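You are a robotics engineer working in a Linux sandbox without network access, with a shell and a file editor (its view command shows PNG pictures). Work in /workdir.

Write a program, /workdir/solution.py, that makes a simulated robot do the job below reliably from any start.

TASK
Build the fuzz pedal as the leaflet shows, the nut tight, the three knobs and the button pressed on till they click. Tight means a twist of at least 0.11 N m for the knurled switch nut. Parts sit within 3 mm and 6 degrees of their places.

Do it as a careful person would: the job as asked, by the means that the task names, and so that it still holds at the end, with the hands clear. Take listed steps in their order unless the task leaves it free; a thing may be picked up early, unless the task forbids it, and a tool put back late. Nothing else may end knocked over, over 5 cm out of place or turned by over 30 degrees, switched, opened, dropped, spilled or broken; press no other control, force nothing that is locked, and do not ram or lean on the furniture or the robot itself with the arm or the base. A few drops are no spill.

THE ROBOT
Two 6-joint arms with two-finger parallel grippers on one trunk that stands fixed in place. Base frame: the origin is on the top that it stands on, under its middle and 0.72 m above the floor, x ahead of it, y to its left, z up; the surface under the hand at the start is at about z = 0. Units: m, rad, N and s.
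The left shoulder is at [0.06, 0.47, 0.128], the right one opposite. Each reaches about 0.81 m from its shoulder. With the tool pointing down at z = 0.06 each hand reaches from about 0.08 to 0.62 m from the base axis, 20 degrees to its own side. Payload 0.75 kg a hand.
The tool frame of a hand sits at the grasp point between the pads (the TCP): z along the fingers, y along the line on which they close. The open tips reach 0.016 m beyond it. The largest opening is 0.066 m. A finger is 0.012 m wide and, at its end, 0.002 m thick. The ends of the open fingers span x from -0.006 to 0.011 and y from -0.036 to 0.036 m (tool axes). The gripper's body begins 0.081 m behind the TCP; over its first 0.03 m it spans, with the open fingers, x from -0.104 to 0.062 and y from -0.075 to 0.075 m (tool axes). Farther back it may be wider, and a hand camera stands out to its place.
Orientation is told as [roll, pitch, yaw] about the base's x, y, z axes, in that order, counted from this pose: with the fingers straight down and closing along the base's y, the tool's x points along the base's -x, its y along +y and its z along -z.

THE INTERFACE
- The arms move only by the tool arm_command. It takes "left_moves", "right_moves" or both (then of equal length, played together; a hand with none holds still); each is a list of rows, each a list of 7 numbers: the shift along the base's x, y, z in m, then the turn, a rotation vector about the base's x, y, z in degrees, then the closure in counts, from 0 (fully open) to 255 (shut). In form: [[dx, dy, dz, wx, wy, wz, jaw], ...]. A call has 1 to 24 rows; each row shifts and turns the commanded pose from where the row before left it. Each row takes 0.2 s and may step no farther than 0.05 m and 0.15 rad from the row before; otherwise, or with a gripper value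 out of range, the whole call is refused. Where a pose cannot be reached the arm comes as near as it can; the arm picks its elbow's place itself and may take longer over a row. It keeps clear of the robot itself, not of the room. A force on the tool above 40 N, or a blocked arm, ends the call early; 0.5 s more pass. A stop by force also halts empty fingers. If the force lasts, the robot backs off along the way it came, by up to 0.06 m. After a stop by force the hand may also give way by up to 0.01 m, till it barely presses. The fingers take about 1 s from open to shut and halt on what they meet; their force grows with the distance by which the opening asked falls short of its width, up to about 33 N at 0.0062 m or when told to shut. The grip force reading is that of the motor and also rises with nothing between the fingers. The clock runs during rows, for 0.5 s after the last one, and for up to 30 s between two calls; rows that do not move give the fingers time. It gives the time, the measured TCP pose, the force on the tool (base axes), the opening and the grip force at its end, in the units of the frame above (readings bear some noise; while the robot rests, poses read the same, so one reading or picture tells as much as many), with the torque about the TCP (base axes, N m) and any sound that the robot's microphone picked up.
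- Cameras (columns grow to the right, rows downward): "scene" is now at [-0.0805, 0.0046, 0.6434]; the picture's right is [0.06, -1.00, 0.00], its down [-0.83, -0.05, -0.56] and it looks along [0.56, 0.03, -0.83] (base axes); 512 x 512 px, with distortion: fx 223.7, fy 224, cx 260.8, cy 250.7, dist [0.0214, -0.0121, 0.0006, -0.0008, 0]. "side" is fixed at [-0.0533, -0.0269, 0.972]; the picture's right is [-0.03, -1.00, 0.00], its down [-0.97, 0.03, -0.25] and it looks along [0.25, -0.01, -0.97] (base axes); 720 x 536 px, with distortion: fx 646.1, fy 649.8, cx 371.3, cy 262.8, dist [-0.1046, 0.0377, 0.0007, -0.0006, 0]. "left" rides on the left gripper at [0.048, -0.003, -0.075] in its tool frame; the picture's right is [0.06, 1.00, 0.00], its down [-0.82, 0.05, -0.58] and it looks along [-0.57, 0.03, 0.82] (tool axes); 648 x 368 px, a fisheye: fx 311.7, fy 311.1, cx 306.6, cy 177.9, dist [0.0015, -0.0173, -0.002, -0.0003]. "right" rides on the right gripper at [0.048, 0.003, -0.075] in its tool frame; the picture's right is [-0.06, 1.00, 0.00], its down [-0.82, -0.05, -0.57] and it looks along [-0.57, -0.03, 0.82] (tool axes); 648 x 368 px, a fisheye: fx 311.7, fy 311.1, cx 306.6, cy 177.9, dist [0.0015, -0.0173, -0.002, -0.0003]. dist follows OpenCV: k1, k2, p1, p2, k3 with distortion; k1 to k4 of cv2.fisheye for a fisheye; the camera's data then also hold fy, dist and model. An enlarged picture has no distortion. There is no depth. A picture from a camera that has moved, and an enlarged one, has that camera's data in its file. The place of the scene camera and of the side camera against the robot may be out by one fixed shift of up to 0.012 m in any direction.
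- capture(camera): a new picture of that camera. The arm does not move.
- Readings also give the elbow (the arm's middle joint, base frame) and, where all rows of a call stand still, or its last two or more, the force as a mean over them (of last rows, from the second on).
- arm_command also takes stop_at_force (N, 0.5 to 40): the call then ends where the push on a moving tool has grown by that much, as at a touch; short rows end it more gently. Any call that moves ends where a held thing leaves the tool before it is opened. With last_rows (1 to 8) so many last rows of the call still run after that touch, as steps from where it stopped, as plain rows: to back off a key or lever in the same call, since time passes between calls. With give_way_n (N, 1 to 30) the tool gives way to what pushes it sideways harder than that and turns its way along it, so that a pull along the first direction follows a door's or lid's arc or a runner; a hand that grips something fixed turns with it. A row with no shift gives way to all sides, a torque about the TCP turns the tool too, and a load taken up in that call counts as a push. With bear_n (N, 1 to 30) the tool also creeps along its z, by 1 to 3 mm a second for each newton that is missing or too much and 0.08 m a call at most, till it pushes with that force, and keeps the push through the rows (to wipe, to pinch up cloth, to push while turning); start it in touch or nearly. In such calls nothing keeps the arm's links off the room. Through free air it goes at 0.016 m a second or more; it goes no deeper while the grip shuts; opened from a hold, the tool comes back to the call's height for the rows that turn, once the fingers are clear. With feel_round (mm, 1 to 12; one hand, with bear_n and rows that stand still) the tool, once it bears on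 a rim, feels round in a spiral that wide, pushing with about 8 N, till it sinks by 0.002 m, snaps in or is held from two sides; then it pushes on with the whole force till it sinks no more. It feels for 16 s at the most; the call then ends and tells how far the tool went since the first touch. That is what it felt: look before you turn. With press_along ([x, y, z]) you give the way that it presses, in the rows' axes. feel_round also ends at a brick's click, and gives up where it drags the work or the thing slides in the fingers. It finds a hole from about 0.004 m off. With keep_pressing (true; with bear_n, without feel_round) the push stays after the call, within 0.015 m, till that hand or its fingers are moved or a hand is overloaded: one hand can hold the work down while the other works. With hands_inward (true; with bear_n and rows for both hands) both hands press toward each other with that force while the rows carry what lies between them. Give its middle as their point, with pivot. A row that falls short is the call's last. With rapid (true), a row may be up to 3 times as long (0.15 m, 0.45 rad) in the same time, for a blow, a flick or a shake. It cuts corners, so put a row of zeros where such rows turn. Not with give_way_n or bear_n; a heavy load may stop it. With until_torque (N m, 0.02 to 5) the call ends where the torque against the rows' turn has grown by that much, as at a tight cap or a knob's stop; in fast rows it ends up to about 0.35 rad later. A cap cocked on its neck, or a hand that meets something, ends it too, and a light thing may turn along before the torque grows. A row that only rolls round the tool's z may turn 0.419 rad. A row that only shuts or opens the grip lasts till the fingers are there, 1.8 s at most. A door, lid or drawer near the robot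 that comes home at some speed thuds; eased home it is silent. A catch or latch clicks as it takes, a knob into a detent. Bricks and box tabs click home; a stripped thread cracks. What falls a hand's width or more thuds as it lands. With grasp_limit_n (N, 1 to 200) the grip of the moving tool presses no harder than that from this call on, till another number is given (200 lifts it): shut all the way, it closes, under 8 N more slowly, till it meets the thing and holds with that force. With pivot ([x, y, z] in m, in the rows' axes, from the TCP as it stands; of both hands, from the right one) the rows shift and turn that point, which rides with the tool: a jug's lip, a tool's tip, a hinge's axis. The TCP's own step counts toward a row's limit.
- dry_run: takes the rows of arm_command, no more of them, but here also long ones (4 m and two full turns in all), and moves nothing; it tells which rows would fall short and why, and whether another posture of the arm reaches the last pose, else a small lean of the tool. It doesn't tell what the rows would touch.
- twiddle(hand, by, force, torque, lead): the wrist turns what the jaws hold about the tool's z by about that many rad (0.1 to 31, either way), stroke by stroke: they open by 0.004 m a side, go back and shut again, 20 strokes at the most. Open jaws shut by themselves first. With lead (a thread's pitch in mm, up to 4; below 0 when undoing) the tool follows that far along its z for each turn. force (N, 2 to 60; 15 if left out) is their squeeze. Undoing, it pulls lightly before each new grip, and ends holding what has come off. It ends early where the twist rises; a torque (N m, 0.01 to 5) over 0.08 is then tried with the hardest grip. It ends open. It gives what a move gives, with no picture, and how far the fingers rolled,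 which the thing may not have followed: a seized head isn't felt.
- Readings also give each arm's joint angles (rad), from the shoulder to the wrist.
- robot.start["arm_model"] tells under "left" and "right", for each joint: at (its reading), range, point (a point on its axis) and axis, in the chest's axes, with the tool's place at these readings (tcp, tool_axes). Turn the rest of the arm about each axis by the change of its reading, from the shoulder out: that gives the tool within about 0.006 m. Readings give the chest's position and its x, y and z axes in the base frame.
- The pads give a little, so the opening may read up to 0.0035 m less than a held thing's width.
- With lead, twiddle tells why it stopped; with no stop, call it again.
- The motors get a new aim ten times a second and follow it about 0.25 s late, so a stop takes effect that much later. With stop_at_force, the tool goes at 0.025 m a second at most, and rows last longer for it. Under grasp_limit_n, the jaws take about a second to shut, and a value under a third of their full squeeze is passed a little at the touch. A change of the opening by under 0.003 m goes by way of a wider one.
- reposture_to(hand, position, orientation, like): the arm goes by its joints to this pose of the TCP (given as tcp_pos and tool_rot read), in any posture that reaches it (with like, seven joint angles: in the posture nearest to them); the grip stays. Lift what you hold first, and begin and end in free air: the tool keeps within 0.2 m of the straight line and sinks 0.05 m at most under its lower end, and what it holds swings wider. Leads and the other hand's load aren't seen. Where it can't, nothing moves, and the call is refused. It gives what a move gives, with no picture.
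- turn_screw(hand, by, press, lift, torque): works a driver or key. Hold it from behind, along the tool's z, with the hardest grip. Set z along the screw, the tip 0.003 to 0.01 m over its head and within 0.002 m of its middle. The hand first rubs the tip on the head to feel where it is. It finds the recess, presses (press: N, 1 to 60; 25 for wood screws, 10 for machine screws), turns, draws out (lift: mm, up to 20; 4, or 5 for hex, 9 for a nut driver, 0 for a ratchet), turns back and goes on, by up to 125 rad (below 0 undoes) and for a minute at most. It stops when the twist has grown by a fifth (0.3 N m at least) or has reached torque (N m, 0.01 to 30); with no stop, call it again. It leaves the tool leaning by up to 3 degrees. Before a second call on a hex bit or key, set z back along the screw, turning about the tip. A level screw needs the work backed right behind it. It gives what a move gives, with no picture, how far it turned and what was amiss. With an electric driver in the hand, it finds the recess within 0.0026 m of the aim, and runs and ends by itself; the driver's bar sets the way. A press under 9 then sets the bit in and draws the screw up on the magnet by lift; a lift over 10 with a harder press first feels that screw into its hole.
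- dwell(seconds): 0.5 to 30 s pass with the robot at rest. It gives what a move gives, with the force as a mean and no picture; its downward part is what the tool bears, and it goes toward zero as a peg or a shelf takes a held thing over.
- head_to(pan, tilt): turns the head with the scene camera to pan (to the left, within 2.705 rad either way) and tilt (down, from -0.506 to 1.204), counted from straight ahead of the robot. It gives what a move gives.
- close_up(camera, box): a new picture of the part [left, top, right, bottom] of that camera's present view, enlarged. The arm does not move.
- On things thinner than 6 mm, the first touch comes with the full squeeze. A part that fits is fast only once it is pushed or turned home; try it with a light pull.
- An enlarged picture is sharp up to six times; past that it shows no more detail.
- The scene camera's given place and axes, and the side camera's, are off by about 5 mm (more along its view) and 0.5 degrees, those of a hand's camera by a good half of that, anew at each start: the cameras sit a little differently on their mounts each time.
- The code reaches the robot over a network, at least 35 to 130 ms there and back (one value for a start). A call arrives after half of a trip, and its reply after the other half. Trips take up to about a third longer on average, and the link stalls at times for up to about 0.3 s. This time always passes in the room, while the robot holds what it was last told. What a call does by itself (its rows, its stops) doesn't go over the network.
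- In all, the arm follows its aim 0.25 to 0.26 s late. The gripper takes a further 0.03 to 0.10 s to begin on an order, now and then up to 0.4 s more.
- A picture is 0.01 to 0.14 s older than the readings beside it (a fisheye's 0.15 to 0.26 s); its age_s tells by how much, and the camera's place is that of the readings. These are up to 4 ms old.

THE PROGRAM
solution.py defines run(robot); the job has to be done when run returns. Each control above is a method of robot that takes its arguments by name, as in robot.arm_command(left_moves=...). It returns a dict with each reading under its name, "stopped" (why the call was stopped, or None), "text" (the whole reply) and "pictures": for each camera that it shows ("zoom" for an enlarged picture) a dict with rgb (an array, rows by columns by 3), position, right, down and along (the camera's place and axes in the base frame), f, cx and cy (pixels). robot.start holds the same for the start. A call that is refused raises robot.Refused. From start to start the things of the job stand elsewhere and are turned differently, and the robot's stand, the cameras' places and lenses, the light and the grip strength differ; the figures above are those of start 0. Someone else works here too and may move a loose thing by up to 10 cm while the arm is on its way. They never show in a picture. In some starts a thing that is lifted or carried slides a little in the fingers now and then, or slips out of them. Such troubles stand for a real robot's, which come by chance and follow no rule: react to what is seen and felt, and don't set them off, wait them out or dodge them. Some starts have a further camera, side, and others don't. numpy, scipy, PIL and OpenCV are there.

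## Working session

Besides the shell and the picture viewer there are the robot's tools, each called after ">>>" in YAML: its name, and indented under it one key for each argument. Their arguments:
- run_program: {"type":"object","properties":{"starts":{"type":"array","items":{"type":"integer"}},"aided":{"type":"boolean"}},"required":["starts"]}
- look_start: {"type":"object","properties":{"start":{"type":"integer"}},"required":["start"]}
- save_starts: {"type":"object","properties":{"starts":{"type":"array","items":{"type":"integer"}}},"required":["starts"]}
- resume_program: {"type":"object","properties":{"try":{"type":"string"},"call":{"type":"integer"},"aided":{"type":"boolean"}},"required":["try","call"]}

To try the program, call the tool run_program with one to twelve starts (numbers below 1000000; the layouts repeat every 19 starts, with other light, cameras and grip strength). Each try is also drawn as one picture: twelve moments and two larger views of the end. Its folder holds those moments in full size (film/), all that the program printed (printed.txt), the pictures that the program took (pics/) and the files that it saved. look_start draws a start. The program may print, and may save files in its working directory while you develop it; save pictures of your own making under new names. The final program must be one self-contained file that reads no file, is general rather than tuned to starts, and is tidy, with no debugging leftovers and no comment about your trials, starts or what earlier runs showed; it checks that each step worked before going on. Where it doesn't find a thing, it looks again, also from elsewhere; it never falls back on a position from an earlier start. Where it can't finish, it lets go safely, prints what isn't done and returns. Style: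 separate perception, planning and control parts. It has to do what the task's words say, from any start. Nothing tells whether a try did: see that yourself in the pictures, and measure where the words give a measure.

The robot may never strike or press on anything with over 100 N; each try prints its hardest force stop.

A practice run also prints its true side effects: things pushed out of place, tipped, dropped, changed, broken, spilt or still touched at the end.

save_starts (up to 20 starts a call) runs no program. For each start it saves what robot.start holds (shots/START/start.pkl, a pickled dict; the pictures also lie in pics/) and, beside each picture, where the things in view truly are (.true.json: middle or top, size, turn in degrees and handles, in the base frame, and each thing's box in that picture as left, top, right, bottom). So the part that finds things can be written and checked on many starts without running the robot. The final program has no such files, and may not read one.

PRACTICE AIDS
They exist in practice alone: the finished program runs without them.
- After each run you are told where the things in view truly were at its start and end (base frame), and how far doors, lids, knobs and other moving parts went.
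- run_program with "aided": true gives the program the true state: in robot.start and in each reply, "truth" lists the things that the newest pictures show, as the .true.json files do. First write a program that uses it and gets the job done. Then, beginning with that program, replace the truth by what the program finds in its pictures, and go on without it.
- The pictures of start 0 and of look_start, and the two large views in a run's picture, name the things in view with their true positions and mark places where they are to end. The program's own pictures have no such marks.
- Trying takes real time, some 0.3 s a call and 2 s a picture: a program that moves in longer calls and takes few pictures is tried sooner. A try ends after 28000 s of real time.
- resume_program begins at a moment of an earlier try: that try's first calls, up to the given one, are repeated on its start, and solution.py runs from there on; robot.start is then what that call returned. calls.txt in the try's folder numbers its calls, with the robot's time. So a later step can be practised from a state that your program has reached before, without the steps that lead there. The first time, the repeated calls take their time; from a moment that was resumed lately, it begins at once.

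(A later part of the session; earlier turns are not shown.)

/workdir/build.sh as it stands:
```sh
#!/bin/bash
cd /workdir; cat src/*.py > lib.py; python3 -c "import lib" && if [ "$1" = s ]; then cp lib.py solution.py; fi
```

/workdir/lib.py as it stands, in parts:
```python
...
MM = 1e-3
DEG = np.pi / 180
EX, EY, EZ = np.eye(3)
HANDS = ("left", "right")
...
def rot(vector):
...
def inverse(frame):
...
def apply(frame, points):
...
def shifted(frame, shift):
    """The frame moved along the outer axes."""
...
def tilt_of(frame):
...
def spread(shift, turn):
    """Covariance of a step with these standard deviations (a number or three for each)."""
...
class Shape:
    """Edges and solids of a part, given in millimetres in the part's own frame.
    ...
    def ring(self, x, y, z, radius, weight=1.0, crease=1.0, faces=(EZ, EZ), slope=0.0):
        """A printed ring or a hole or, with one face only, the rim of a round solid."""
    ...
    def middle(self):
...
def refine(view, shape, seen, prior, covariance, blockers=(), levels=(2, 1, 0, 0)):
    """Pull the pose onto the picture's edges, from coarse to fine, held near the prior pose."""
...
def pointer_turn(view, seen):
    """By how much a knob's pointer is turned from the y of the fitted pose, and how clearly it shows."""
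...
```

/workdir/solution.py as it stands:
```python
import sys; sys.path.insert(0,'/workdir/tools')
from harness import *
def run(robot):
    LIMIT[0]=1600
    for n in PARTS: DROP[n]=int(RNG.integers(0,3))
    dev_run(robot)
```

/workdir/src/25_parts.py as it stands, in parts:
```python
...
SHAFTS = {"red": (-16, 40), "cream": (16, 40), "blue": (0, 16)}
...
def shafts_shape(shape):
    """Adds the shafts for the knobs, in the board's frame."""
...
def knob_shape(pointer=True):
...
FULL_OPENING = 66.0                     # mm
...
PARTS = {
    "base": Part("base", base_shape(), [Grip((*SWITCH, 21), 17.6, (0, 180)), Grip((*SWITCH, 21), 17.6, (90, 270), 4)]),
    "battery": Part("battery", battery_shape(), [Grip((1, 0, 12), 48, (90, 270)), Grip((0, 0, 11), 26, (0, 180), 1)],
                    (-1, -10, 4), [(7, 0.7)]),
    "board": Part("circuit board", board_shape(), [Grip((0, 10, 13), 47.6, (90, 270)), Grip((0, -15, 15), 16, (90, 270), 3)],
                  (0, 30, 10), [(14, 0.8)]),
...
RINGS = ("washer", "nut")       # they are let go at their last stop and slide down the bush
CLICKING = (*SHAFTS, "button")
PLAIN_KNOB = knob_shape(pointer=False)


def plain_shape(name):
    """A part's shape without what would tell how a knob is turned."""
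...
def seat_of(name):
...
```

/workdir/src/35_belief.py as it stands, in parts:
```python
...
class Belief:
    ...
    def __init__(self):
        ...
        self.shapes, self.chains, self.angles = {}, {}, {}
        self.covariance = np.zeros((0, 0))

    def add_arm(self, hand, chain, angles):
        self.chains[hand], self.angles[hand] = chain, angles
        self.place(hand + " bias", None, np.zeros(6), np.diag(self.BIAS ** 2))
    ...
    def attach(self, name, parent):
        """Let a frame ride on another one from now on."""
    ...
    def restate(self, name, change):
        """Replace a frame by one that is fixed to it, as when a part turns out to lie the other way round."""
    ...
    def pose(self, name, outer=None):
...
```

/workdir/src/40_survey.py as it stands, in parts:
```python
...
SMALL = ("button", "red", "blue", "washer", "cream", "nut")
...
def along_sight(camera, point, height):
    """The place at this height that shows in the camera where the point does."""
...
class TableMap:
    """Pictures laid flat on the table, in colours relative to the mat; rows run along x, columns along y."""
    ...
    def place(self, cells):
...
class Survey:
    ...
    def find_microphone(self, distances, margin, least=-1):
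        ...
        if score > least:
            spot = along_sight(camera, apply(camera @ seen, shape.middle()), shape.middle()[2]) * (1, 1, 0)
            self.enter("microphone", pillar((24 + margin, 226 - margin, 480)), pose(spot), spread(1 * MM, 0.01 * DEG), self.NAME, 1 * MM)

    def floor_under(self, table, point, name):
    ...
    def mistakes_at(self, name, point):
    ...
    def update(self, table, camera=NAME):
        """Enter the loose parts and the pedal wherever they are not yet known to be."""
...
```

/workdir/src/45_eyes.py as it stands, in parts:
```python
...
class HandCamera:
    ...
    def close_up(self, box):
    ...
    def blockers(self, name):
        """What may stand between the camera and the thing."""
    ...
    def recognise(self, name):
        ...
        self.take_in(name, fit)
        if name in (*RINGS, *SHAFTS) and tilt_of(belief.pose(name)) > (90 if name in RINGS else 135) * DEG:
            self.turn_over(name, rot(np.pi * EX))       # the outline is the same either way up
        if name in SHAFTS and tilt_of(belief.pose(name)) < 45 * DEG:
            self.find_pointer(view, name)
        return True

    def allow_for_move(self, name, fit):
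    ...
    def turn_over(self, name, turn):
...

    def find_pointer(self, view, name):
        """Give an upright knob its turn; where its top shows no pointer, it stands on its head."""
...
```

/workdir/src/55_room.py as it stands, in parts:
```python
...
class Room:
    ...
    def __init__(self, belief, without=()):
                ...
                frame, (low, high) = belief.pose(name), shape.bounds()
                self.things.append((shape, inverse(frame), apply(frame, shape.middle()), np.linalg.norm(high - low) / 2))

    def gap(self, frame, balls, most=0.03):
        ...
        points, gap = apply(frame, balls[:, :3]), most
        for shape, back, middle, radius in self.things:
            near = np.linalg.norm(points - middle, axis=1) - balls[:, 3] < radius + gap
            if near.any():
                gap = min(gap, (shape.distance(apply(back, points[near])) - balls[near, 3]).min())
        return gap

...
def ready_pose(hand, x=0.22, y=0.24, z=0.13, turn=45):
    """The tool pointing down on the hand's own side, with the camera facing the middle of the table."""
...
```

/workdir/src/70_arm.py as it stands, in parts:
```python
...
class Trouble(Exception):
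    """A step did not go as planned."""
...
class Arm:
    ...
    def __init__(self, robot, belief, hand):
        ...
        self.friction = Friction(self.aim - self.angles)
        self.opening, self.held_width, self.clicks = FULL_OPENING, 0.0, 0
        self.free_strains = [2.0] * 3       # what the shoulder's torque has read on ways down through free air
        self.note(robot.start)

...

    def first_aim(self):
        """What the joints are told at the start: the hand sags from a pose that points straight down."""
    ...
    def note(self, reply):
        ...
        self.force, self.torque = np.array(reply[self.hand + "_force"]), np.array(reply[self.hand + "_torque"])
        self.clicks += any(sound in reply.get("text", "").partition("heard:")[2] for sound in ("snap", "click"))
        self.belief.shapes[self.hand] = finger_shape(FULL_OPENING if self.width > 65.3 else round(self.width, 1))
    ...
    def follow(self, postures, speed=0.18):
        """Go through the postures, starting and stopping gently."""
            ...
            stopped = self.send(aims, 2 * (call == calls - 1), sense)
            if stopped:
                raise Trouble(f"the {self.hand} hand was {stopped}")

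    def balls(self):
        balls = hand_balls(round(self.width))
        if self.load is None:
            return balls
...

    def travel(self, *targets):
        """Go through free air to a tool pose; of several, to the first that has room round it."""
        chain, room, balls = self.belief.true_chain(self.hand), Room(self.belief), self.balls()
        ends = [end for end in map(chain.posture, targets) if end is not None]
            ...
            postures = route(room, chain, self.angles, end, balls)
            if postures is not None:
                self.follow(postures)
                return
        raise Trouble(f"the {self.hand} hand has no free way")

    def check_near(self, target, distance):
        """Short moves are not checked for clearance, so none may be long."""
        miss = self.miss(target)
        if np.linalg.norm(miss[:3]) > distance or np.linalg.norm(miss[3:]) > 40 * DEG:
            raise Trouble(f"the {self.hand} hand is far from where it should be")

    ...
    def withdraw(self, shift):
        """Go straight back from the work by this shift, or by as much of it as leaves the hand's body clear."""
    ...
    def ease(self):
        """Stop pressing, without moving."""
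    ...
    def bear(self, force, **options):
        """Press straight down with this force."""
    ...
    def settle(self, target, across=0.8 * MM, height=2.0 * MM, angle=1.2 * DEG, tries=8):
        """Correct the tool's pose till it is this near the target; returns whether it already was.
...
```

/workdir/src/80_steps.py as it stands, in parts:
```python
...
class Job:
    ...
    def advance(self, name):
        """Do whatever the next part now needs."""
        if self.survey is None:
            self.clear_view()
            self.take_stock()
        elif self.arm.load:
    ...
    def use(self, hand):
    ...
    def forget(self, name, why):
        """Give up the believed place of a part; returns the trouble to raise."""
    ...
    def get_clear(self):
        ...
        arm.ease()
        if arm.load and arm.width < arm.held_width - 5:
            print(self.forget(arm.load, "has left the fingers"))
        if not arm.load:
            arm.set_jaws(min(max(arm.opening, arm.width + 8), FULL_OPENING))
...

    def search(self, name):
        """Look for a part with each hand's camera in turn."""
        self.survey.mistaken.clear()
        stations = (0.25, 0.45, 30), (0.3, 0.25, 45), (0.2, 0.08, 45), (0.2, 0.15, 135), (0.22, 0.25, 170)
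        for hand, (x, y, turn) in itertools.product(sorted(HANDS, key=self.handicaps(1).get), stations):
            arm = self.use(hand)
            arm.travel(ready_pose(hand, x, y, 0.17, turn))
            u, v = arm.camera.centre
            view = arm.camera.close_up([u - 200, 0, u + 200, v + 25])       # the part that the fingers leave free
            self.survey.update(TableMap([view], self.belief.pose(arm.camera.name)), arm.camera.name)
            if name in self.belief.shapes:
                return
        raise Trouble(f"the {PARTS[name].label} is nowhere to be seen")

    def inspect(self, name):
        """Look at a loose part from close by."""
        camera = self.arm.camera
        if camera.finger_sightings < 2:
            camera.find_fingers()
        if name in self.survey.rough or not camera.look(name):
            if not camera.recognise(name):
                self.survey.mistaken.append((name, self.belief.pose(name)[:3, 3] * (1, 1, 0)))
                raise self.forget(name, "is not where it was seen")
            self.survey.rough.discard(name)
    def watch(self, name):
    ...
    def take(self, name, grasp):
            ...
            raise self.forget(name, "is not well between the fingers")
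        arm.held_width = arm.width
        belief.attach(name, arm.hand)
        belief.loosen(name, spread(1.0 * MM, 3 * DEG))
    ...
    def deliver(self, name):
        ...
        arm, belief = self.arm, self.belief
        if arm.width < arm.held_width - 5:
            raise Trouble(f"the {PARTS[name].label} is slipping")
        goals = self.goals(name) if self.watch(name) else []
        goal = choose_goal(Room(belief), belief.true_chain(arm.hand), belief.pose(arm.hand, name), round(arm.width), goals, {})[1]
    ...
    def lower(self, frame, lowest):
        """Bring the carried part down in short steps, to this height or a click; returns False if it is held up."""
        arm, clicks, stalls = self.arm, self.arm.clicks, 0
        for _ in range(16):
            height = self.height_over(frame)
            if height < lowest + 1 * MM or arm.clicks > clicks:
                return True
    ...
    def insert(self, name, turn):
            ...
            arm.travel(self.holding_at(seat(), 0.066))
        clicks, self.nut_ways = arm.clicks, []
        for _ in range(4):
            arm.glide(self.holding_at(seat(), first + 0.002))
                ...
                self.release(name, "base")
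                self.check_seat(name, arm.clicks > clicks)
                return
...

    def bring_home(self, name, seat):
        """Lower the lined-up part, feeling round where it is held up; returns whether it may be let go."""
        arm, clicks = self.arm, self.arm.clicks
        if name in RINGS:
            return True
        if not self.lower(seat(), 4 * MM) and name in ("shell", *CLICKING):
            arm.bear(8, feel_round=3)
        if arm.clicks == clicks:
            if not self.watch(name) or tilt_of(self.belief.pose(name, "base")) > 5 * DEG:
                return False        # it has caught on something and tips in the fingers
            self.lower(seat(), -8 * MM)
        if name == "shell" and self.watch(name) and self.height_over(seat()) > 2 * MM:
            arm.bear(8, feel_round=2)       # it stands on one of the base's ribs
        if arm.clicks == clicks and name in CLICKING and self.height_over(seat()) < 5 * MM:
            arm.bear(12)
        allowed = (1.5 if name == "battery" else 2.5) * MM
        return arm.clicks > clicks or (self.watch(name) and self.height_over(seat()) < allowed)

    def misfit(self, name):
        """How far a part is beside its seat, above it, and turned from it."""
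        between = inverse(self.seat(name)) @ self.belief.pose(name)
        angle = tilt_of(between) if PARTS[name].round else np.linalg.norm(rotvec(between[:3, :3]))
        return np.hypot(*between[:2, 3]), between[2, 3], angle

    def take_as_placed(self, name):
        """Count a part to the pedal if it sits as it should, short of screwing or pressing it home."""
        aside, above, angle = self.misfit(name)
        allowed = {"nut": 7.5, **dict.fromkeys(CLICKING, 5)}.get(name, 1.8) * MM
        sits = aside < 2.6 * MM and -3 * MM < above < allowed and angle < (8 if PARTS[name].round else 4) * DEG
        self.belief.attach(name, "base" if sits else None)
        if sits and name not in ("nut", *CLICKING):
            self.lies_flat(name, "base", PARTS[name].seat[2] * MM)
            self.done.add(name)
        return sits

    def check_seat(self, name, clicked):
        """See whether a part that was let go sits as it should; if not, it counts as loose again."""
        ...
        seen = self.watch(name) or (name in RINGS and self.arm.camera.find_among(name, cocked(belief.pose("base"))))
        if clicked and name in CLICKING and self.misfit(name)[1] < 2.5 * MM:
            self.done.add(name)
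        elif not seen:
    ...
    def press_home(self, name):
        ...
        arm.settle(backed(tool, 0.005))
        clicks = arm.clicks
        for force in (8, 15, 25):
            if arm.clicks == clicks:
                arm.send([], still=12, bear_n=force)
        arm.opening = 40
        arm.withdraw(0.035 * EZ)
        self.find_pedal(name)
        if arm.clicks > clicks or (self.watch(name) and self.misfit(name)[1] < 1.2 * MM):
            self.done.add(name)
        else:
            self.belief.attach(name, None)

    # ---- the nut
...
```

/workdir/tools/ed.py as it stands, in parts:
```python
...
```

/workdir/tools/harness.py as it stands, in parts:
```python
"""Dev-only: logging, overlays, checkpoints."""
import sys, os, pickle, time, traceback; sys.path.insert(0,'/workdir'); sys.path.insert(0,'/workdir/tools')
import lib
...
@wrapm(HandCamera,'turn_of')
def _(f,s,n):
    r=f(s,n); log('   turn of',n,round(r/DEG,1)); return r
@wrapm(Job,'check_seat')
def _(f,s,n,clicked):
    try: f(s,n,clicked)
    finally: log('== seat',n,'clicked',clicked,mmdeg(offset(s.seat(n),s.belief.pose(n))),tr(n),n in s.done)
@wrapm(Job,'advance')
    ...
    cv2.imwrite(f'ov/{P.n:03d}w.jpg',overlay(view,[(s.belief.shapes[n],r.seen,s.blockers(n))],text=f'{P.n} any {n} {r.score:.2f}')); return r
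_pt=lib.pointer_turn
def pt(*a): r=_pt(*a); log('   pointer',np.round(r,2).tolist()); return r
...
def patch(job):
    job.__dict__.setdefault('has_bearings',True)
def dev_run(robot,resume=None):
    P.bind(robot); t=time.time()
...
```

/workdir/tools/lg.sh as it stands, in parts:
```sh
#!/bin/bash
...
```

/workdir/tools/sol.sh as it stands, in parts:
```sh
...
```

```bash
cd /workdir && python3 - <<'E'
import sys; sys.path.insert(0,'/workdir/tools')
from ed import *
# --- microphone and berth
sub('src/40_survey.py','''            spot = along_sight(camera, apply(camera @ seen, shape.middle()), shape.middle()[2]) * (1, 1, 0)
''','''            spot = along_sight(camera, apply(camera @ seen, shape.middle()), shape.middle()[2]) * (1, 1, 0)
            spot[0] -= np.clip(spot[0] - max(distances), 0.012, 0.04)       # its distance is unsure, and nearer is safer
''')
sub('src/35_belief.py','''        self.covariance = np.zeros((0, 0))

''','''        self.covariance = np.zeros((0, 0))
        self.berth = 0.0        # further room to leave round the microphone and the leaflets

''')
sub('src/55_room.py',('''                self.things.append((shape, inverse(frame), apply(frame, shape.middle()), np.linalg.norm(high - low) / 2))
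''','''                berth = belief.berth * (name in ("microphone", "leaflets"))
                self.things.append((shape, inverse(frame), apply(frame, shape.middle()), np.linalg.norm(high - low) / 2, berth))
'''),('''        for shape, back, middle, radius in self.things:
            near = np.linalg.norm(points - middle, axis=1) - balls[:, 3] < radius + gap
''','''        for shape, back, middle, radius, berth in self.things:
            near = np.linalg.norm(points - middle, axis=1) - balls[:, 3] < radius + berth + gap
'''),('''balls[near, 3]).min())''','''balls[near, 3]).min() - berth)'''))
# --- arm
sub('src/70_arm.py',('''        self.opening, self.held_width, self.clicks = FULL_OPENING, 0.0, 0
''','''        self.opening, self.held_width = FULL_OPENING, 0.0
        self.has_clicked = False            # whether a click was heard since the hand set to work on its part
        self.knocks = 0                     # how often it has run into something
'''),('''        self.clicks += any(''','''        self.has_clicked |= any('''),
('''            if stopped:
                raise Trouble(f"the {self.hand} hand was {stopped}")
''','''            if stopped:
                self.knocks += "force" in stopped
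                raise Trouble(f"the {self.hand} hand was {stopped}")
            if self.has_lost_hold():
                raise Trouble(f"the {PARTS[self.load].label} is slipping")
'''),('''    def first_aim(self):''','''    def has_lost_hold(self):
        return self.load is not None and self.width < self.held_width - 5

    def first_aim(self):'''),
('''    def travel(self, *targets):
        """Go through free air to a tool pose; of several, to the first that has room round it."""
''','''    def way_to(self, *targets):
        """Postures that lead through free air to a tool pose (of several, the first that has room round it), or None."""
'''),('''            if postures is not None:
                self.follow(postures)
                return
        raise Trouble(f"the {self.hand} hand has no free way")
''','''            if postures is not None:
                return postures
        return None

    def travel(self, *targets):
        postures = self.way_to(*targets)
        if postures is None:
            raise Trouble(f"the {self.hand} hand has no free way")
        self.follow(postures)
'''))
# --- eyes
sub('src/45_eyes.py',('''        if name in (*RINGS, *SHAFTS) and tilt_of(belief.pose(name)) > (90 if name in RINGS else 135) * DEG:
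            self.turn_over(name, rot(np.pi * EX))       # the outline is the same either way up
        if name in SHAFTS and tilt_of(belief.pose(name)) < 45 * DEG:
            self.find_pointer(view, name)
        return True
''','''        if name in SMALL and tilt_of(belief.pose(name)) > (90 if name in RINGS else 135) * DEG:
            self.turn_over(name, rot(np.pi * EX))       # the outline is the same either way up
        if name in CLICKING and tilt_of(belief.pose(name)) < 45 * DEG:
            if self.shows_bore(view) if name == "button" else not self.find_pointer(view, name):
                self.turn_over(name, rot(np.pi * EX))   # it stands on its head
        return True
'''))
between('src/45_eyes.py','    def find_pointer(self',None,'''    def shows_bore(self, view):
        """Whether the button has a hole in its upper end."""
        shape, seen = Shape(0.5), self.belief.pose("button", self.name)
        shape.ring(0, 0, 10.8, 4.3)
        return refine(view, shape, seen, seen, spread(0.8 * MM, 0.1 * DEG), self.blockers("button")).score > 0.22

    def find_pointer(self, view, name):
        """Give an upright knob its turn; returns whether its top shows a pointer."""
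        turn, clarity = pointer_turn(view, self.belief.pose(name, self.name))
        if clarity > 0.05:
            self.belief.restate(name, pose(rotation=rot(turn * EZ)))
            self.belief.shapes[name] = PARTS[name].shape
        return clarity > 0.05


''')
# --- job
S='src/80_steps.py'
sub(S,('''        """Do whatever the next part now needs."""
''','''        """Do whatever the next part now needs."""
        knocks = sum(arm.knocks for arm in self.arms.values())
        self.belief.berth = (25 * (not self.has_bearings) + 10 * min(knocks, 2)) * MM
'''),
('''        if arm.load and arm.width < arm.held_width - 5:
            print(self.forget(arm.load, "has left the fingers"))
''','''        if arm.load in CLICKING and arm.has_clicked:
            self.done.add(arm.load)
            self.release(arm.load, "base")
        elif arm.has_lost_hold():
            print(self.forget(arm.load, "has left the fingers"))
'''),
('''        arm.held_width = arm.width
''','''        arm.held_width, arm.has_clicked = arm.width, False
'''),
('''        if arm.width < arm.held_width - 5:
            raise Trouble(f"the {PARTS[name].label} is slipping")
        goals =''','''        goals ='''),
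('''        arm, clicks, stalls = self.arm, self.arm.clicks, 0
''','''        arm, stalls = self.arm, 0
'''),('''lowest + 1 * MM or arm.clicks > clicks:''','''lowest + 1 * MM or arm.has_clicked:'''),
('''        clicks, self.nut_ways = arm.clicks, []
''','''        self.nut_ways, arm.has_clicked = [], False
'''),('''self.check_seat(name, arm.clicks > clicks)''','''self.check_seat(name)'''),
('''    def check_seat(self, name, clicked):''','''    def check_seat(self, name):'''),
('''        if clicked and name in CLICKING and self.misfit(name)[1] < 2.5 * MM:
''','''        if name in CLICKING and self.arm.has_clicked:
'''),
('''        clicks = arm.clicks
        for force in (8, 15, 25):
            if arm.clicks == clicks:
                arm.send([], still=12, bear_n=force)
        arm.opening = 40
        arm.withdraw(0.035 * EZ)
        self.find_pedal(name)
        if arm.clicks > clicks or (self.watch(name) and self.misfit(name)[1] < 1.2 * MM):
            self.done.add(name)
        else:
            self.belief.attach(name, None)
''','''        arm.has_clicked = False
        for force in (8, 15, 25):
            arm.send([], still=12, bear_n=force)
            if arm.has_clicked:
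                self.done.add(name)
                break
        arm.opening = 40
        arm.withdraw(0.035 * EZ)
        self.find_pedal(name)
        if not arm.has_clicked:
            self.belief.attach(name, None)
            print(f"the {PARTS[name].label} does not click; taking it up again")
'''),
('''            self.lies_flat(name, "base", PARTS[name].seat[2] * MM)
            self.done.add(name)
''','''            self.lies_flat(name, "base", PARTS[name].seat[2] * MM)
            self.done.add(name)
        if "shell" in self.done:
            self.belief.shapes["board"] = BARE_SHAFTS       # no more of it shows
'''))
between(S,'    def bring_home(self','    def misfit(self','''    def bring_home(self, name, seat):
        """Lower the lined-up part, feeling round where it is held up; returns whether it may be let go."""
        arm = self.arm
        if name in RINGS:
            return True
        if not self.lower(seat(), 4 * MM) and name in ("shell", *CLICKING):
            arm.bear(8, feel_round=3)
        if not arm.has_clicked:
            if not self.watch(name) or tilt_of(self.belief.pose(name, "base")) > 5 * DEG:
                return False        # it has caught on something and tips in the fingers
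            self.lower(seat(), -8 * MM)
        if name == "battery":
            return self.slide_into_bay(seat)
        if name == "shell" and self.watch(name) and self.height_over(seat()) > 2 * MM:
            arm.bear(8, feel_round=2)       # it stands on one of the base's ribs
        if name in CLICKING and not arm.has_clicked and self.height_over(seat()) < 5 * MM:
            arm.bear(12)
        return (name in CLICKING and arm.has_clicked) or (self.watch(name) and self.height_over(seat()) < 2.5 * MM)

    def slide_into_bay(self, seat):
        """While the battery stands on a rib of its bay, push it toward the middle; returns whether it is in."""
        for _ in range(4):
            if self.watch("battery") and self.height_over(seat()) < 1.5 * MM:
                return True
            self.arm.ease()
            self.check_hold("battery", seat)
            self.arm.settle(self.holding_at(seat(), self.height_over(seat())), 0.3 * MM, 2 * MM, 1.2 * DEG, tries=4)
            self.lower(seat(), -8 * MM)
        return False

''')
between(S,'    def search(self, name):','    def inspect(self','''    def search(self, name):
        """Look for a part with each hand's camera in turn and, last of all, where it belongs on the pedal."""
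        may_be_on = name in SMALL and not self.survey.mistakes_at(name, self.seat(name)[:3, 3])
        self.survey.mistaken.clear()
        stations = (0.25, 0.45, 30), (0.3, 0.25, 45), (0.2, 0.08, 45), (0.2, 0.15, 135), (0.22, 0.25, 170)
        for hand, (x, y, turn) in itertools.product(sorted(HANDS, key=self.handicaps(1).get), stations):
            arm = self.use(hand)
            postures = arm.way_to(ready_pose(hand, x, y, 0.17, turn))
            if postures is not None:
                arm.follow(postures)
                u, v = arm.camera.centre
                view = arm.camera.close_up([u - 200, 0, u + 200, v + 25])       # the part that the fingers leave free
                self.survey.update(TableMap([view], self.belief.pose(arm.camera.name)), arm.camera.name)
            if name in self.belief.shapes:
                return
        if not may_be_on:
            raise Trouble(f"the {PARTS[name].label} is nowhere to be seen")
        self.belief.shapes[name] = plain_shape(name)
        self.belief.place(name, "base", shifted(seat_of(name), 4 * MM * EZ), spread(3 * MM, 8 * DEG))
        self.belief.attach(name, None)
        self.survey.rough.add(name)

''')
sub('src/25_parts.py','''PLAIN_KNOB = knob_shape(pointer=False)
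''','''PLAIN_KNOB = knob_shape(pointer=False)
BARE_SHAFTS = shafts_shape(Shape(1.3))
''')
sub('tools/harness.py',('''def _(f,s,n,clicked):
    try: f(s,n,clicked)
    finally: log('== seat',n,'clicked',clicked,''','''def _(f,s,n):
    try: f(s,n)
    finally: log('== seat',n,'clicked',s.arm.has_clicked,'''),
('''    job.__dict__.setdefault('has_bearings',True)
''','''    job.__dict__.setdefault('has_bearings',True); job.belief.__dict__.setdefault('berth',0)
    for a in job.arms.values(): a.__dict__.setdefault('has_clicked',False); a.__dict__.setdefault('knocks',0)
    if 'shell' in job.done: job.belief.shapes['board']=BARE_SHAFTS
'''),
('''_pt=lib.pointer_turn''','''@wrapm(HandCamera,'shows_bore')
def _(f,s,v):
    r=f(s,v); log('   bore',r); return r
_pt=lib.pointer_turn'''))
E
./build.sh; grep -n "clicks" src/*; tail -c 200 src/45_eyes.py | cat -A | tail -4
```

```text
src/80_steps.py:542:        """Press on a knob or the button with the shut fingertips till it clicks."""
            self.belief.shapes[name] = PARTS[name].shape$
        return clarity > 0.05$
$
$
```

```bash
cd /workdir && python3 - <<'E'
import sys; sys.path.insert(0,'/workdir/tools')
from ed import *
S='src/80_steps.py'
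sub(S,'''        if not arm.has_clicked:
            self.belief.attach(name, None)
            print(f"the {PARTS[name].label} does not click; taking it up again")
''','''        if arm.has_clicked or (self.watch(name) and self.misfit(name)[1] < 1.2 * MM):
            self.done.add(name)
        else:
            self.belief.attach(name, None)
            print(f"the {PARTS[name].label} does not click; taking it up again")
''')
E
grep -aho "heard:[^|]*" runs/0[34]*/log.txt | sed -E 's/[0-9.]+/N/g' | sort | uniq -c | sort -rn | head; tools/sol.sh 042_start53 134; cat solution.py; grep -a -n "^134 \|^133 " runs/042_start53/calls.txt
```

```text
    120 heard: snap
      4 heard: snap 
      3 heard: thud
      1 heard: pop, thud 
import sys; sys.path.insert(0,'/workdir/tools')
from harness import *
def run(robot): dev_run(robot, resume=('042_start53', 134))
133:133 251.1 s arm_command
134:134 253.2 s arm_command
```

```bash
cd /workdir && cat > solution.py <<'E'
import sys; sys.path.insert(0,'/workdir/tools')
from harness import *
def run(robot):
    STOP[0]=lambda job,n: n=='board'
    dev_run(robot, resume=('042_start53', 134))
E
```

```text
(no output)
```

>>> resume_program:
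  try: "042_start53"
  call: 134
  aided: true

```text
start 53: the program ran to its end; ended at 431 s after 109 calls; force stops 0; side effects: none; picture: runs/043_start53/film.png
truly, at the start (base frame, m): pedal base middle [0.342, -0.034, 0.029], turned -94.0 degrees; block battery middle [0.17, -0.107, 0.009], turned -126.0 degrees; circuit board middle [0.255, -0.187, 0.031], turned 164.0 degrees; pedal shell middle [0.422, 0.207, 0.02], turned 74.0 degrees; nylon washer middle [0.263, -0.161, 0.017], turned -88.0 degrees; knurled switch nut middle [0.323, -0.343, 0.004], turned 16.0 degrees; footswitch button middle [0.271, -0.368, 0.006], turned -54.0 degrees; blue pedal knob middle [0.412, -0.133, 0.008], turned 14.0 degrees; red pedal knob middle [0.167, 0.018, 0.008], turned -145.0 degrees; cream pedal knob middle [0.069, -0.18, 0.008], turned 164.0 degrees; boom microphone middle [0.48, -0.22, 0.287], turned 90.0 degrees; pickup leaflet middle [0.604, 0.355, 0.133], turned -90.0 degrees; case board middle [0.306, 0.218, 0.008], turned -107.0 degrees; knob board middle [0.29, -0.225, 0.008], turned -90.0 degrees
truly, at the end (base frame, m): pedal base middle [0.179, -0.049, 0.029], turned 90.0 degrees; block battery middle [0.189, -0.046, 0.014], turned 90.0 degrees; circuit board middle [0.255, -0.187, 0.031], turned 164.0 degrees; pedal shell middle [0.422, 0.207, 0.02], turned 74.0 degrees; nylon washer middle [0.263, -0.161, 0.017], turned -88.0 degrees; knurled switch nut middle [0.323, -0.343, 0.004], turned 16.0 degrees; footswitch button middle [0.271, -0.368, 0.006], turned -54.0 degrees; blue pedal knob middle [0.412, -0.133, 0.008], turned 14.0 degrees; red pedal knob middle [0.167, 0.018, 0.008], turned -145.0 degrees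; cream pedal knob middle [0.069, -0.18, 0.008], turned 164.0 degrees; knob board middle [0.29, -0.225, 0.008], turned -90.0 degrees; case board middle [0.306, 0.218, 0.008], turned -107.0 degrees; pickup leaflet middle [0.604, 0.355, 0.133], turned -90.0 degrees; boom microphone middle [0.48, -0.22, 0.287], turned 90.0 degrees; pedal leaflet middle [0.604, -0.07, 0.133], turned -90.0 degrees
[138] the battery is slipping
[139] the battery has left the fingers
dev abort
calls 243 t 430 real 232
```

```bash
cd /workdir && W=150 tools/lg.sh 043 134 250 | grep -vE "fit (left|right|battery)" | cut -c1-150 | head -150
```

```text
[134] == step battery t=252
[134] >> deliver battery
[136] >> find_among battery
[137] << find_among False
[137] >> set_down battery
[138] t=258 r 12 [-77.9 151.2 -11.6] p [201.4 50.4 55.4] F [0.7, 2.2, 3.9] Tz -0.06 w 0.0 15.4 
[138] !! trouble Trouble('the battery is slipping')
[138] PRINT the battery is slipping
[138] >> recover
[139] t=259 r 2 [1.2 1.2 6.7] p [200.8 50.3 56.7] F [0.1, 4.5, 1.9] Tz -0.05 w 0.0 14.6 
[139] PRINT the battery has left the fingers
[140] t=260 r 1 [0. 0. 0.] p [200.9 50. 54.1] F [2.6, 13.8, 2.0] Tz -0.01 w 8.2 0.1 
[141] t=263 r 8 [-0.4 -1.5 53.2] p [200.5 49.6 98.2] F [1.1, 5.5, -5.2] Tz 0.03 w 8.2 0.0 
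[142] t=267 r 19 [59.2 -502.4 87.8] p [258.1 -449.4 203.2] F [1.5, 1.2, -7.1] Tz 0.0 w 8.2 0.1 
[150] survey base [8 4 0] battery [8 4 -1] board [14 0 -11] shell [11 7 -6] washer [8 3 0] nut [9 0 0] red [6 5 0] cream [7 1 0] blue [9 4 0] button [
[150] == step battery t=267
[150] >> pick battery
[150] grasp battery ('left', 'cost 8.0 open 62 z in part', array([0., 0., -1.]), 'cam side', array([0.6, 0.8])) 0.0s
[151] t=278 r 3 [8.7 0.5 -7.7] p [265. -450.2 197.5] F [-5.9, -0.9, -3.2] Tz -0.02 w 8.2 0.1 
[152] t=284 l 22 [9.8 -400.3 -109.1] p [279.2 41.3 95.5] F [-6.1, 11.1, -0.9] Tz 0.04 w 61.9 0.1 
[152] >> recognise battery
[153] << recognise True
[153] grasp battery ('left', 'cost 7.7 open 62 z in part', array([0., 0., -1.]), 'cam side', array([0.6, 0.8])) 0.0s
[154] t=286 l 6 [-5.3 -1.1 -46.7] p [274.3 38.9 53.1] F [1.6, -2.0, 4.9] Tz 0.0 w 61.9 0.1 
[156] t=288 l 5 [0.5 0.6 -10.7] p [273.9 38.8 41.7] F [-1.6, 3.5, 2.9] Tz -0.02 w 61.9 0.0 
[157] t=290 l 6 [0.1 -0.1 -15.5] p [273.8 38.3 26.] F [0.1, -0.5, 5.2] Tz -0.03 w 61.9 0.0 
[159] t=292 l 3 [0. -0.1 -1.6] p [271.7 37.7 24.] F [-2.5, 3.1, 2.1] Tz -0.04 w 61.9 0.1 
[160] t=293 l 3 [3.1 -2.2 7.2] p [273.3 37.6 25.3] F [-4.1, 9.1, -1.3] Tz 0.02 w 61.9 0.1 
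[161] t=295 l 1 [0. 0. 0.] p [273.9 36.7 27.1] F [-2.4, 3.8, 0.0] Tz 0.04 w 47.3 26.8 
[162] t=297 l 7 [-2. -1. 45.7] p [272.5 38.5 58.3] F [1.8, -2.6, -8.6] Tz -0.03 w 47.3 27.3 
[162] == step base t=297
[162] >> deliver battery
[163] >> set_down battery
[164] t=300 l 10 [-51.4 -10.1 -1.4] p [221.8 25.8 61.6] F [2.9, -7.2, -4.6] Tz -0.07 w 47.3 26.8 
[166] t=303 l 7 [5.8 2.7 -36.1] p [227.2 26.9 40.1] F [0.2, 0.1, 4.9] Tz 0.05 w 47.3 27.1 
[166] lower from [-2.6 -0.3 12.8 0.1 0. 0.1]
[167] t=304 l 3 [-4.2 -1.2 -2.5] p [225.2 26.4 37.2] F [1.8, -1.9, 3.8] Tz 0.02 w 47.3 26.9 
[168] t=305 l 3 [-0.2 0. -3.2] p [224.6 26.1 33.7] F [-0.4, 0.2, 4.0] Tz 0.02 w 47.3 27.1 
[169] t=306 l 3 [1.5 0.6 -3.5] p [224.3 26.2 30.] F [-2.0, 2.4, 3.1] Tz 0.0 w 47.3 27.1 
[170] t=308 l 3 [0.2 0. -3.6] p [224.3 25.7 27.7] F [0.2, -0.6, 4.5] Tz -0.01 w 47.3 26.8 
[171] t=309 l 3 [-0.1 0.1 -2.7] p [224.5 25.1 26.8] F [1.2, -2.3, 9.3] Tz 0.01 w 47.3 27.4 
[171] push 4.3
[172] t=310 l 3 [1.1 0.4 -0.9] p [224.6 24.8 26.7] F [-0.2, -3.3, 10.5] Tz 0.03 w 47.3 27.5 
[172] push 5.6
[172] lower to HELD -15.0 [0. 2. -0.6 0.5 0. -0.2]
[173] t=311 l 2 [-0.8 -4.6 11.2] p [224.8 24.7 26.8] F [-0.1, 1.9, -0.2] Tz -0.01 w 47.3 27.0 
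[174] t=312 l 1 [0. 0. 0.] p [224.8 24.6 26.9] F [-0.8, 1.9, -1.9] Tz 0.0 w 54.2 0.0 
[175] t=315 l 7 [-2. -0.1 53.4] p [224.8 24.8 71.9] F [0.3, -1.6, -6.9] Tz -0.02 w 54.2 0.0 
[175] >> recognise battery
[176] << recognise True
[176] == step base t=315
[176] >> prepare_base
[176] >> pick base
[176] grasp base ('right', 'cost 3.9 open 32 z in part', array([0., 0., -1.]), 'cam side', array([-0.2, 1.])) 0.6s
[177] t=325 l 17 [40.6 415.7 121.5] p [264.1 436.6 206.5] F [3.6, 0.3, -4.9] Tz 0.0 w 54.2 0.0 
[178] t=329 r 16 [-50.4 399.7 -96.3] p [219. -54.9 98.2] F [-4.1, -11.5, -1.8] Tz 0.0 w 32.1 0.1 
[178] >> recognise base
[179] fit base 0.48 190 chi 1970 f574 innov [0.9 -22.2 -0.3 -0.8 1.2 179.9] sd [4.4 5.2 4.1 1.1 1.1 4.1] 0.4s
[179] fit base 0.82 336 chi 0 f574 innov [0.9 -2.2 -0.3 -0.2 -0.4 -0.] sd [4.4 5.2 4.1 1.1 1.1 4.1] 0.3s
[179] << recognise True
[179] grasp base ('right', 'cost 3.7 open 32 z in part', array([0., 0., -1.]), 'cam side', array([-0.2, 1.])) 0.6s
[180] t=334 r 3 [-6.5 -3.2 -5.2] p [213.3 -56.5 88.5] F [3.1, 11.0, 0.8] Tz -0.01 w 32.1 0.1 
[181] fit base 0.79 317 chi 0 f664 innov [-0. 0.2 -0.1 -0. 0.1 -0.] sd [1.4 0.9 0.9 0.2 0.3 0.3] 0.1s
[182] t=336 r 5 [1.7 -1. -16.6] p [214.3 -56. 79.9] F [1.1, 0.9, 4.5] Tz 0.03 w 32.1 0.0 
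[183] t=338 r 9 [-2.3 0.8 -48.1] p [213.8 -55.5 31.5] F [1.0, 0.9, 4.6] Tz -0.01 w 32.1 0.0 
[184] fit base 0.77 243 chi 0 f537 innov [0.3 0.2 0.4 -0. 0.4 -0.1] sd [1.6 1.2 1.3 1.5 1.5 1.5] 0.4s
[185] t=340 r 3 [1.3 -1.6 2.1] p [213.8 -56.5 30.6] F [1.2, 3.6, 0.9] Tz 0.03 w 32.1 0.0 
[186] t=341 r 1 [0. 0. 0.] p [213.8 -57. 30.6] F [-0.6, 0.6, 0.3] Tz 0.03 w 17.6 27.0 
[187] t=343 r 7 [1.2 3.3 47.9] p [213.3 -57.6 63.6] F [1.4, 4.8, -8.9] Tz 0.01 w 17.6 27.1 
[187] == step base t=343
[187] >> deliver base
[188] fit base 0.73 218 chi 1 f548 innov [0.9 0.6 0. -0. -0. -0.] sd [1.2 1.2 1.2 3.4 3.4 3.4] 0.5s
[188] >> set_down base
[189] t=350 r 14 [6.7 3.1 -5.6] p [219. -53.4 66.6] F [0.7, 2.2, -3.0] Tz -0.05 w 17.6 27.3 
[190] t=353 r 16 [6.4 0.6 0.5] p [225.6 -52.5 66.8] F [1.3, 0.8, -3.6] Tz -0.04 w 17.6 26.7 
[191] fit base 0.62 183 chi 0 f568 innov [-0.2 -0.1 0.1 -0.2 0.1 0.1] sd [0.5 0.5 0.6 1.5 1.5 1.5] 0.3s
[192] t=356 r 7 [-3.8 -4. -33.7] p [224.2 -55.7 43.1] F [0.0, 1.7, 3.0] Tz 0.03 w 17.6 26.9 
[192] lower from [-3. 0.6 13.2 0. -0. 0.4]
[193] t=357 r 3 [1.5 6. -0.5] p [224.6 -52. 38.6] F [-3.0, -7.3, 0.7] Tz 0.0 w 17.6 27.1 
[194] t=358 r 3 [0.2 -3.9 -3.5] p [224.4 -52.7 35.1] F [0.9, 5.0, 0.5] Tz -0.02 w 17.6 26.9 
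[195] t=360 r 3 [-0.1 -0.8 -7.4] p [225.1 -53.4 30.8] F [1.5, 1.7, 2.8] Tz -0.03 w 17.6 27.3 
[196] t=361 r 3 [-0.7 0.4 -4.1] p [225.1 -53.4 30.4] F [0.9, 3.6, 10.9] Tz -0.01 w 17.6 27.1 
[196] push 6.1
[196] lower to HELD -15.0 [-0.5 -0.4 0.5 -0. 0. 0.1]
[197] t=362 r 2 [1.6 1.7 9.1] p [225.1 -53.3 30.4] F [3.4, 7.5, -0.9] Tz -0.06 w 17.6 27.1 
[198] t=363 r 1 [0. 0. 0.] p [225.1 -53.3 30.4] F [2.9, 7.2, 0.2] Tz 0.01 w 24.6 0.1 
[199] t=365 r 7 [0.6 -0.2 51.2] p [225.5 -54. 73.2] F [0.5, 2.4, -7.3] Tz -0.01 w 24.6 0.0 
[199] >> recognise base
[200] fit base 0.33 125 chi 1288 f563 innov [1.4 -0.8 -0.2 0.7 0.2 -179.9] sd [2.6 2.2 2.3 5. 5. 5.] 0.7s
[200] fit base 0.77 293 chi 0 f563 innov [1.5 -0.6 -0. -0.2 -0. -0.] sd [2.6 2.2 2.3 5. 5. 5.] 0.5s
[200] << recognise True
[200] == step base t=365
[200] >> prepare_base
[201] t=368 r 6 [-38.7 -1. 50.5] p [188.7 -53.7 124.7] F [0.4, 1.5, -6.4] Tz 0.0 w 24.6 0.0 
[202] fit base 0.77 318 chi 1 f818 innov [0.2 0.4 -1.1 0.2 -0. 0.1] sd [1.9 1.1 1.2 0.2 0.4 0.4] 0.1s
[203] t=373 r 17 [72.9 -399.4 66.6] p [258.7 -451.2 200.7] F [0.0, 0.0, -4.8] Tz 0.02 w 24.6 0.1 
[204] t=377 l 17 [-81.2 -449.9 -94.3] p [185.1 -8.2 110.5] F [-3.1, 10.6, -0.1] Tz -0.05 w 54.2 0.0 
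[205] fit base 0.75 305 chi 1 f693 innov [-0.9 -0.9 0.4 -0. 0.1 -0.2] sd [2.2 1.9 1.6 0.4 0.4 0.4] 0.2s
[205] == step battery t=377
[205] >> pick battery
[205] grasp battery ('right', 'cost 3.0 open 62 z in part', array([-0. , -0.17, -0.98]), 'cam side', array([0., -1.])) 0.5s
[206] t=383 l 17 [85.4 451.1 90.2] p [264.8 436.9 203.6] F [-4.7, -0.2, -4.3] Tz 0.03 w 54.2 0.1 
[207] t=387 r 18 [-32.3 462.1 -116.7] p [225.9 6.6 84.1] F [-5.7, -12.8, -2.5] Tz 0.02 w 61.5 0.0 
[208] grasp battery ('right', 'cost 2.8 open 62 z in part', array([-0. , -0.17, -0.98]), 'cam side', array([0., -1.])) 0.3s
[209] t=390 r 6 [2.6 7.5 -42.1] p [230.6 15.8 45.9] F [0.4, -0.7, 4.0] Tz 0.02 w 61.5 0.1 
[211] t=392 r 5 [-0.5 2. -9.6] p [230.4 17. 34.4] F [-0.4, -3.2, 3.5] Tz -0.06 w 61.5 0.0 
[212] t=393 r 3 [0.9 4. 10.] p [230.3 19.6 38.2] F [-1.0, -5.1, -1.3] Tz 0.01 w 61.5 0.0 
[213] t=395 r 3 [0.2 -4.4 -4.9] p [230. 18.1 36.7] F [2.0, 6.4, 1.4] Tz 0.05 w 61.5 0.1 
[214] t=396 r 6 [-3. 3.6 -23.5] p [229. 21.3 18.3] F [0.3, 0.1, 4.7] Tz 0.02 w 61.5 0.0 
[216] t=398 r 3 [0.1 -0.4 2.1] p [228.1 20.3 17.1] F [-5.0, -11.3, 0.6] Tz 0.01 w 61.5 0.1 
[217] t=399 r 3 [3.1 3.7 -0.3] p [229.4 23. 16.4] F [-5.4, -13.1, 0.2] Tz -0.07 w 61.5 0.1 
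[218] t=401 r 3 [0.7 -0.9 3.3] p [229.4 22.5 16.5] F [-2.0, -6.1, -0.3] Tz -0.04 w 61.5 0.1 
[219] t=402 r 1 [0. 0. 0.] p [229.4 21.7 17.6] F [-3.8, -9.8, 0.3] Tz -0.03 w 47.1 26.5 
[220] t=404 r 7 [-0.3 -0.8 44.6] p [229.1 20.3 47.7] F [0.7, 2.1, -7.1] Tz -0.02 w 47.1 27.1 
[220] == step battery t=404
[220] >> deliver battery
[221] >> insert battery
[222] t=410 r 20 [-31.3 -76.1 27.5] p [200. -51.9 94.7] F [0.6, 1.1, 4.1] Tz -0.1 w 47.1 26.6 
[223] fit base 0.71 161 chi 3 f1052 innov [-1.6 0.3 1.1 0.4 -0. 0.1] sd [2.1 1.9 1. 0.3 0.4 1.] 0.2s
[225] t=413 r 9 [2.5 -1.4 -59.5] p [201.5 -53.3 36.5] F [0.7, 1.7, 4.0] Tz -0.07 w 47.1 26.7 
[225] lower from [0.1 -1.2 10.5 -0.1 0.2 -0.2]
[226] t=414 r 3 [-2.8 1.2 0.3] p [201. -53.4 35.1] F [0.6, 0.6, 3.0] Tz -0.07 w 47.1 26.8 
[227] t=416 r 3 [-0.4 -0.6 -3.5] p [199.9 -53.7 32.4] F [0.9, 1.7, 3.7] Tz -0.05 w 47.1 26.8 
[227] lower to 8.0 [-0.2 0.3 6.4 0. -0. 0.2]
[228] fit base 0.80 155 chi 1 f556 innov [-1.2 -0.1 0.5 0.2 0. -0.2] sd [1.8 1.3 0.9 0.2 0.3 1.] 0.2s
[230] t=418 r 3 [3.1 1.6 6.8] p [200.8 -54.8 33.6] F [-0.8, -6.8, -0.7] Tz -0.03 w 47.1 26.9 
[230] lined up battery True [-0.1 -0.2 7.3 0.2 0.1 -0.2] true [0. 1. 9.5 0. 0. 0.] tilt 0
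[230] lower from [-0.1 -0.2 7.3 0.2 0.1 -0.2]
[231] t=419 r 3 [-2.3 -2.4 -8.5] p [201.2 -54.8 31.] F [0.9, 1.8, 5.0] Tz -0.1 w 47.1 26.7 
[231] lower to 4.0 [-0.1 -0.7 4.7 -0.1 -0.2 0.1]
[232] lower from [-0.5 -0.3 5. -0.1 -0.2 0.1]
[233] t=420 r 3 [0.5 4.2 0.5] p [200.6 -54. 28.6] F [-2.8, -9.1, 1.9] Tz -0.12 w 47.1 26.8 
[234] t=422 r 3 [0.7 -4.8 -6.2] p [200.8 -54.4 25.5] F [0.2, 1.9, 4.3] Tz -0.03 w 47.1 27.0 
[235] t=423 r 3 [-1. 3.9 -0.2] p [201.3 -52.7 24.9] F [-3.1, -10.9, 5.4] Tz 0.13 w 47.1 26.8 
[236] t=424 r 3 [-1.1 -3.5 -4.5] p [201.5 -52.5 24.8] F [-1.2, 0.5, 9.4] Tz -0.08 w 47.1 27.1 
[236] push 4.4
[237] t=425 r 3 [-0.3 -0.5 -0.1] p [201.5 -52.5 24.7] F [1.3, 5.1, 9.6] Tz -0.13 w 47.1 26.9 
[237] push 5.2
[237] lower to HELD -8.0 [2.3 -1.1 -1.3 -0.2 -0.5 0.1]
[239] t=427 r 2 [2.5 4.1 8.] p [201.4 -52.4 24.8] F [-0.2, -3.1, 1.1] Tz -0.01 w 47.1 26.7 
[240] t=428 r 1 [0. 0. 0.] p [200.8 -52.2 24.8] F [-1.6, -5.3, -0.4] Tz 0.09 w 54.3 0.0 
[241] t=430 r 7 [-9. -0. 49.2] p [193. -54.7 63.8] F [1.0, 1.6, -7.3] Tz 0.12 w 54.3 0.1 
[242] fit base 0.72 193 chi 1 f734 innov [0.2 0.5 0.7 0.3 -0.1 0.1] sd [1.8 1.5 0.9 0.2 0.3 1.1] 0.3s
[243] == seat battery clicked False [2.5 -0.3 -0.5 0.1 0. 0.2] true [3. 0. 1.5 0. 0. 0.] tilt 0 True
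```

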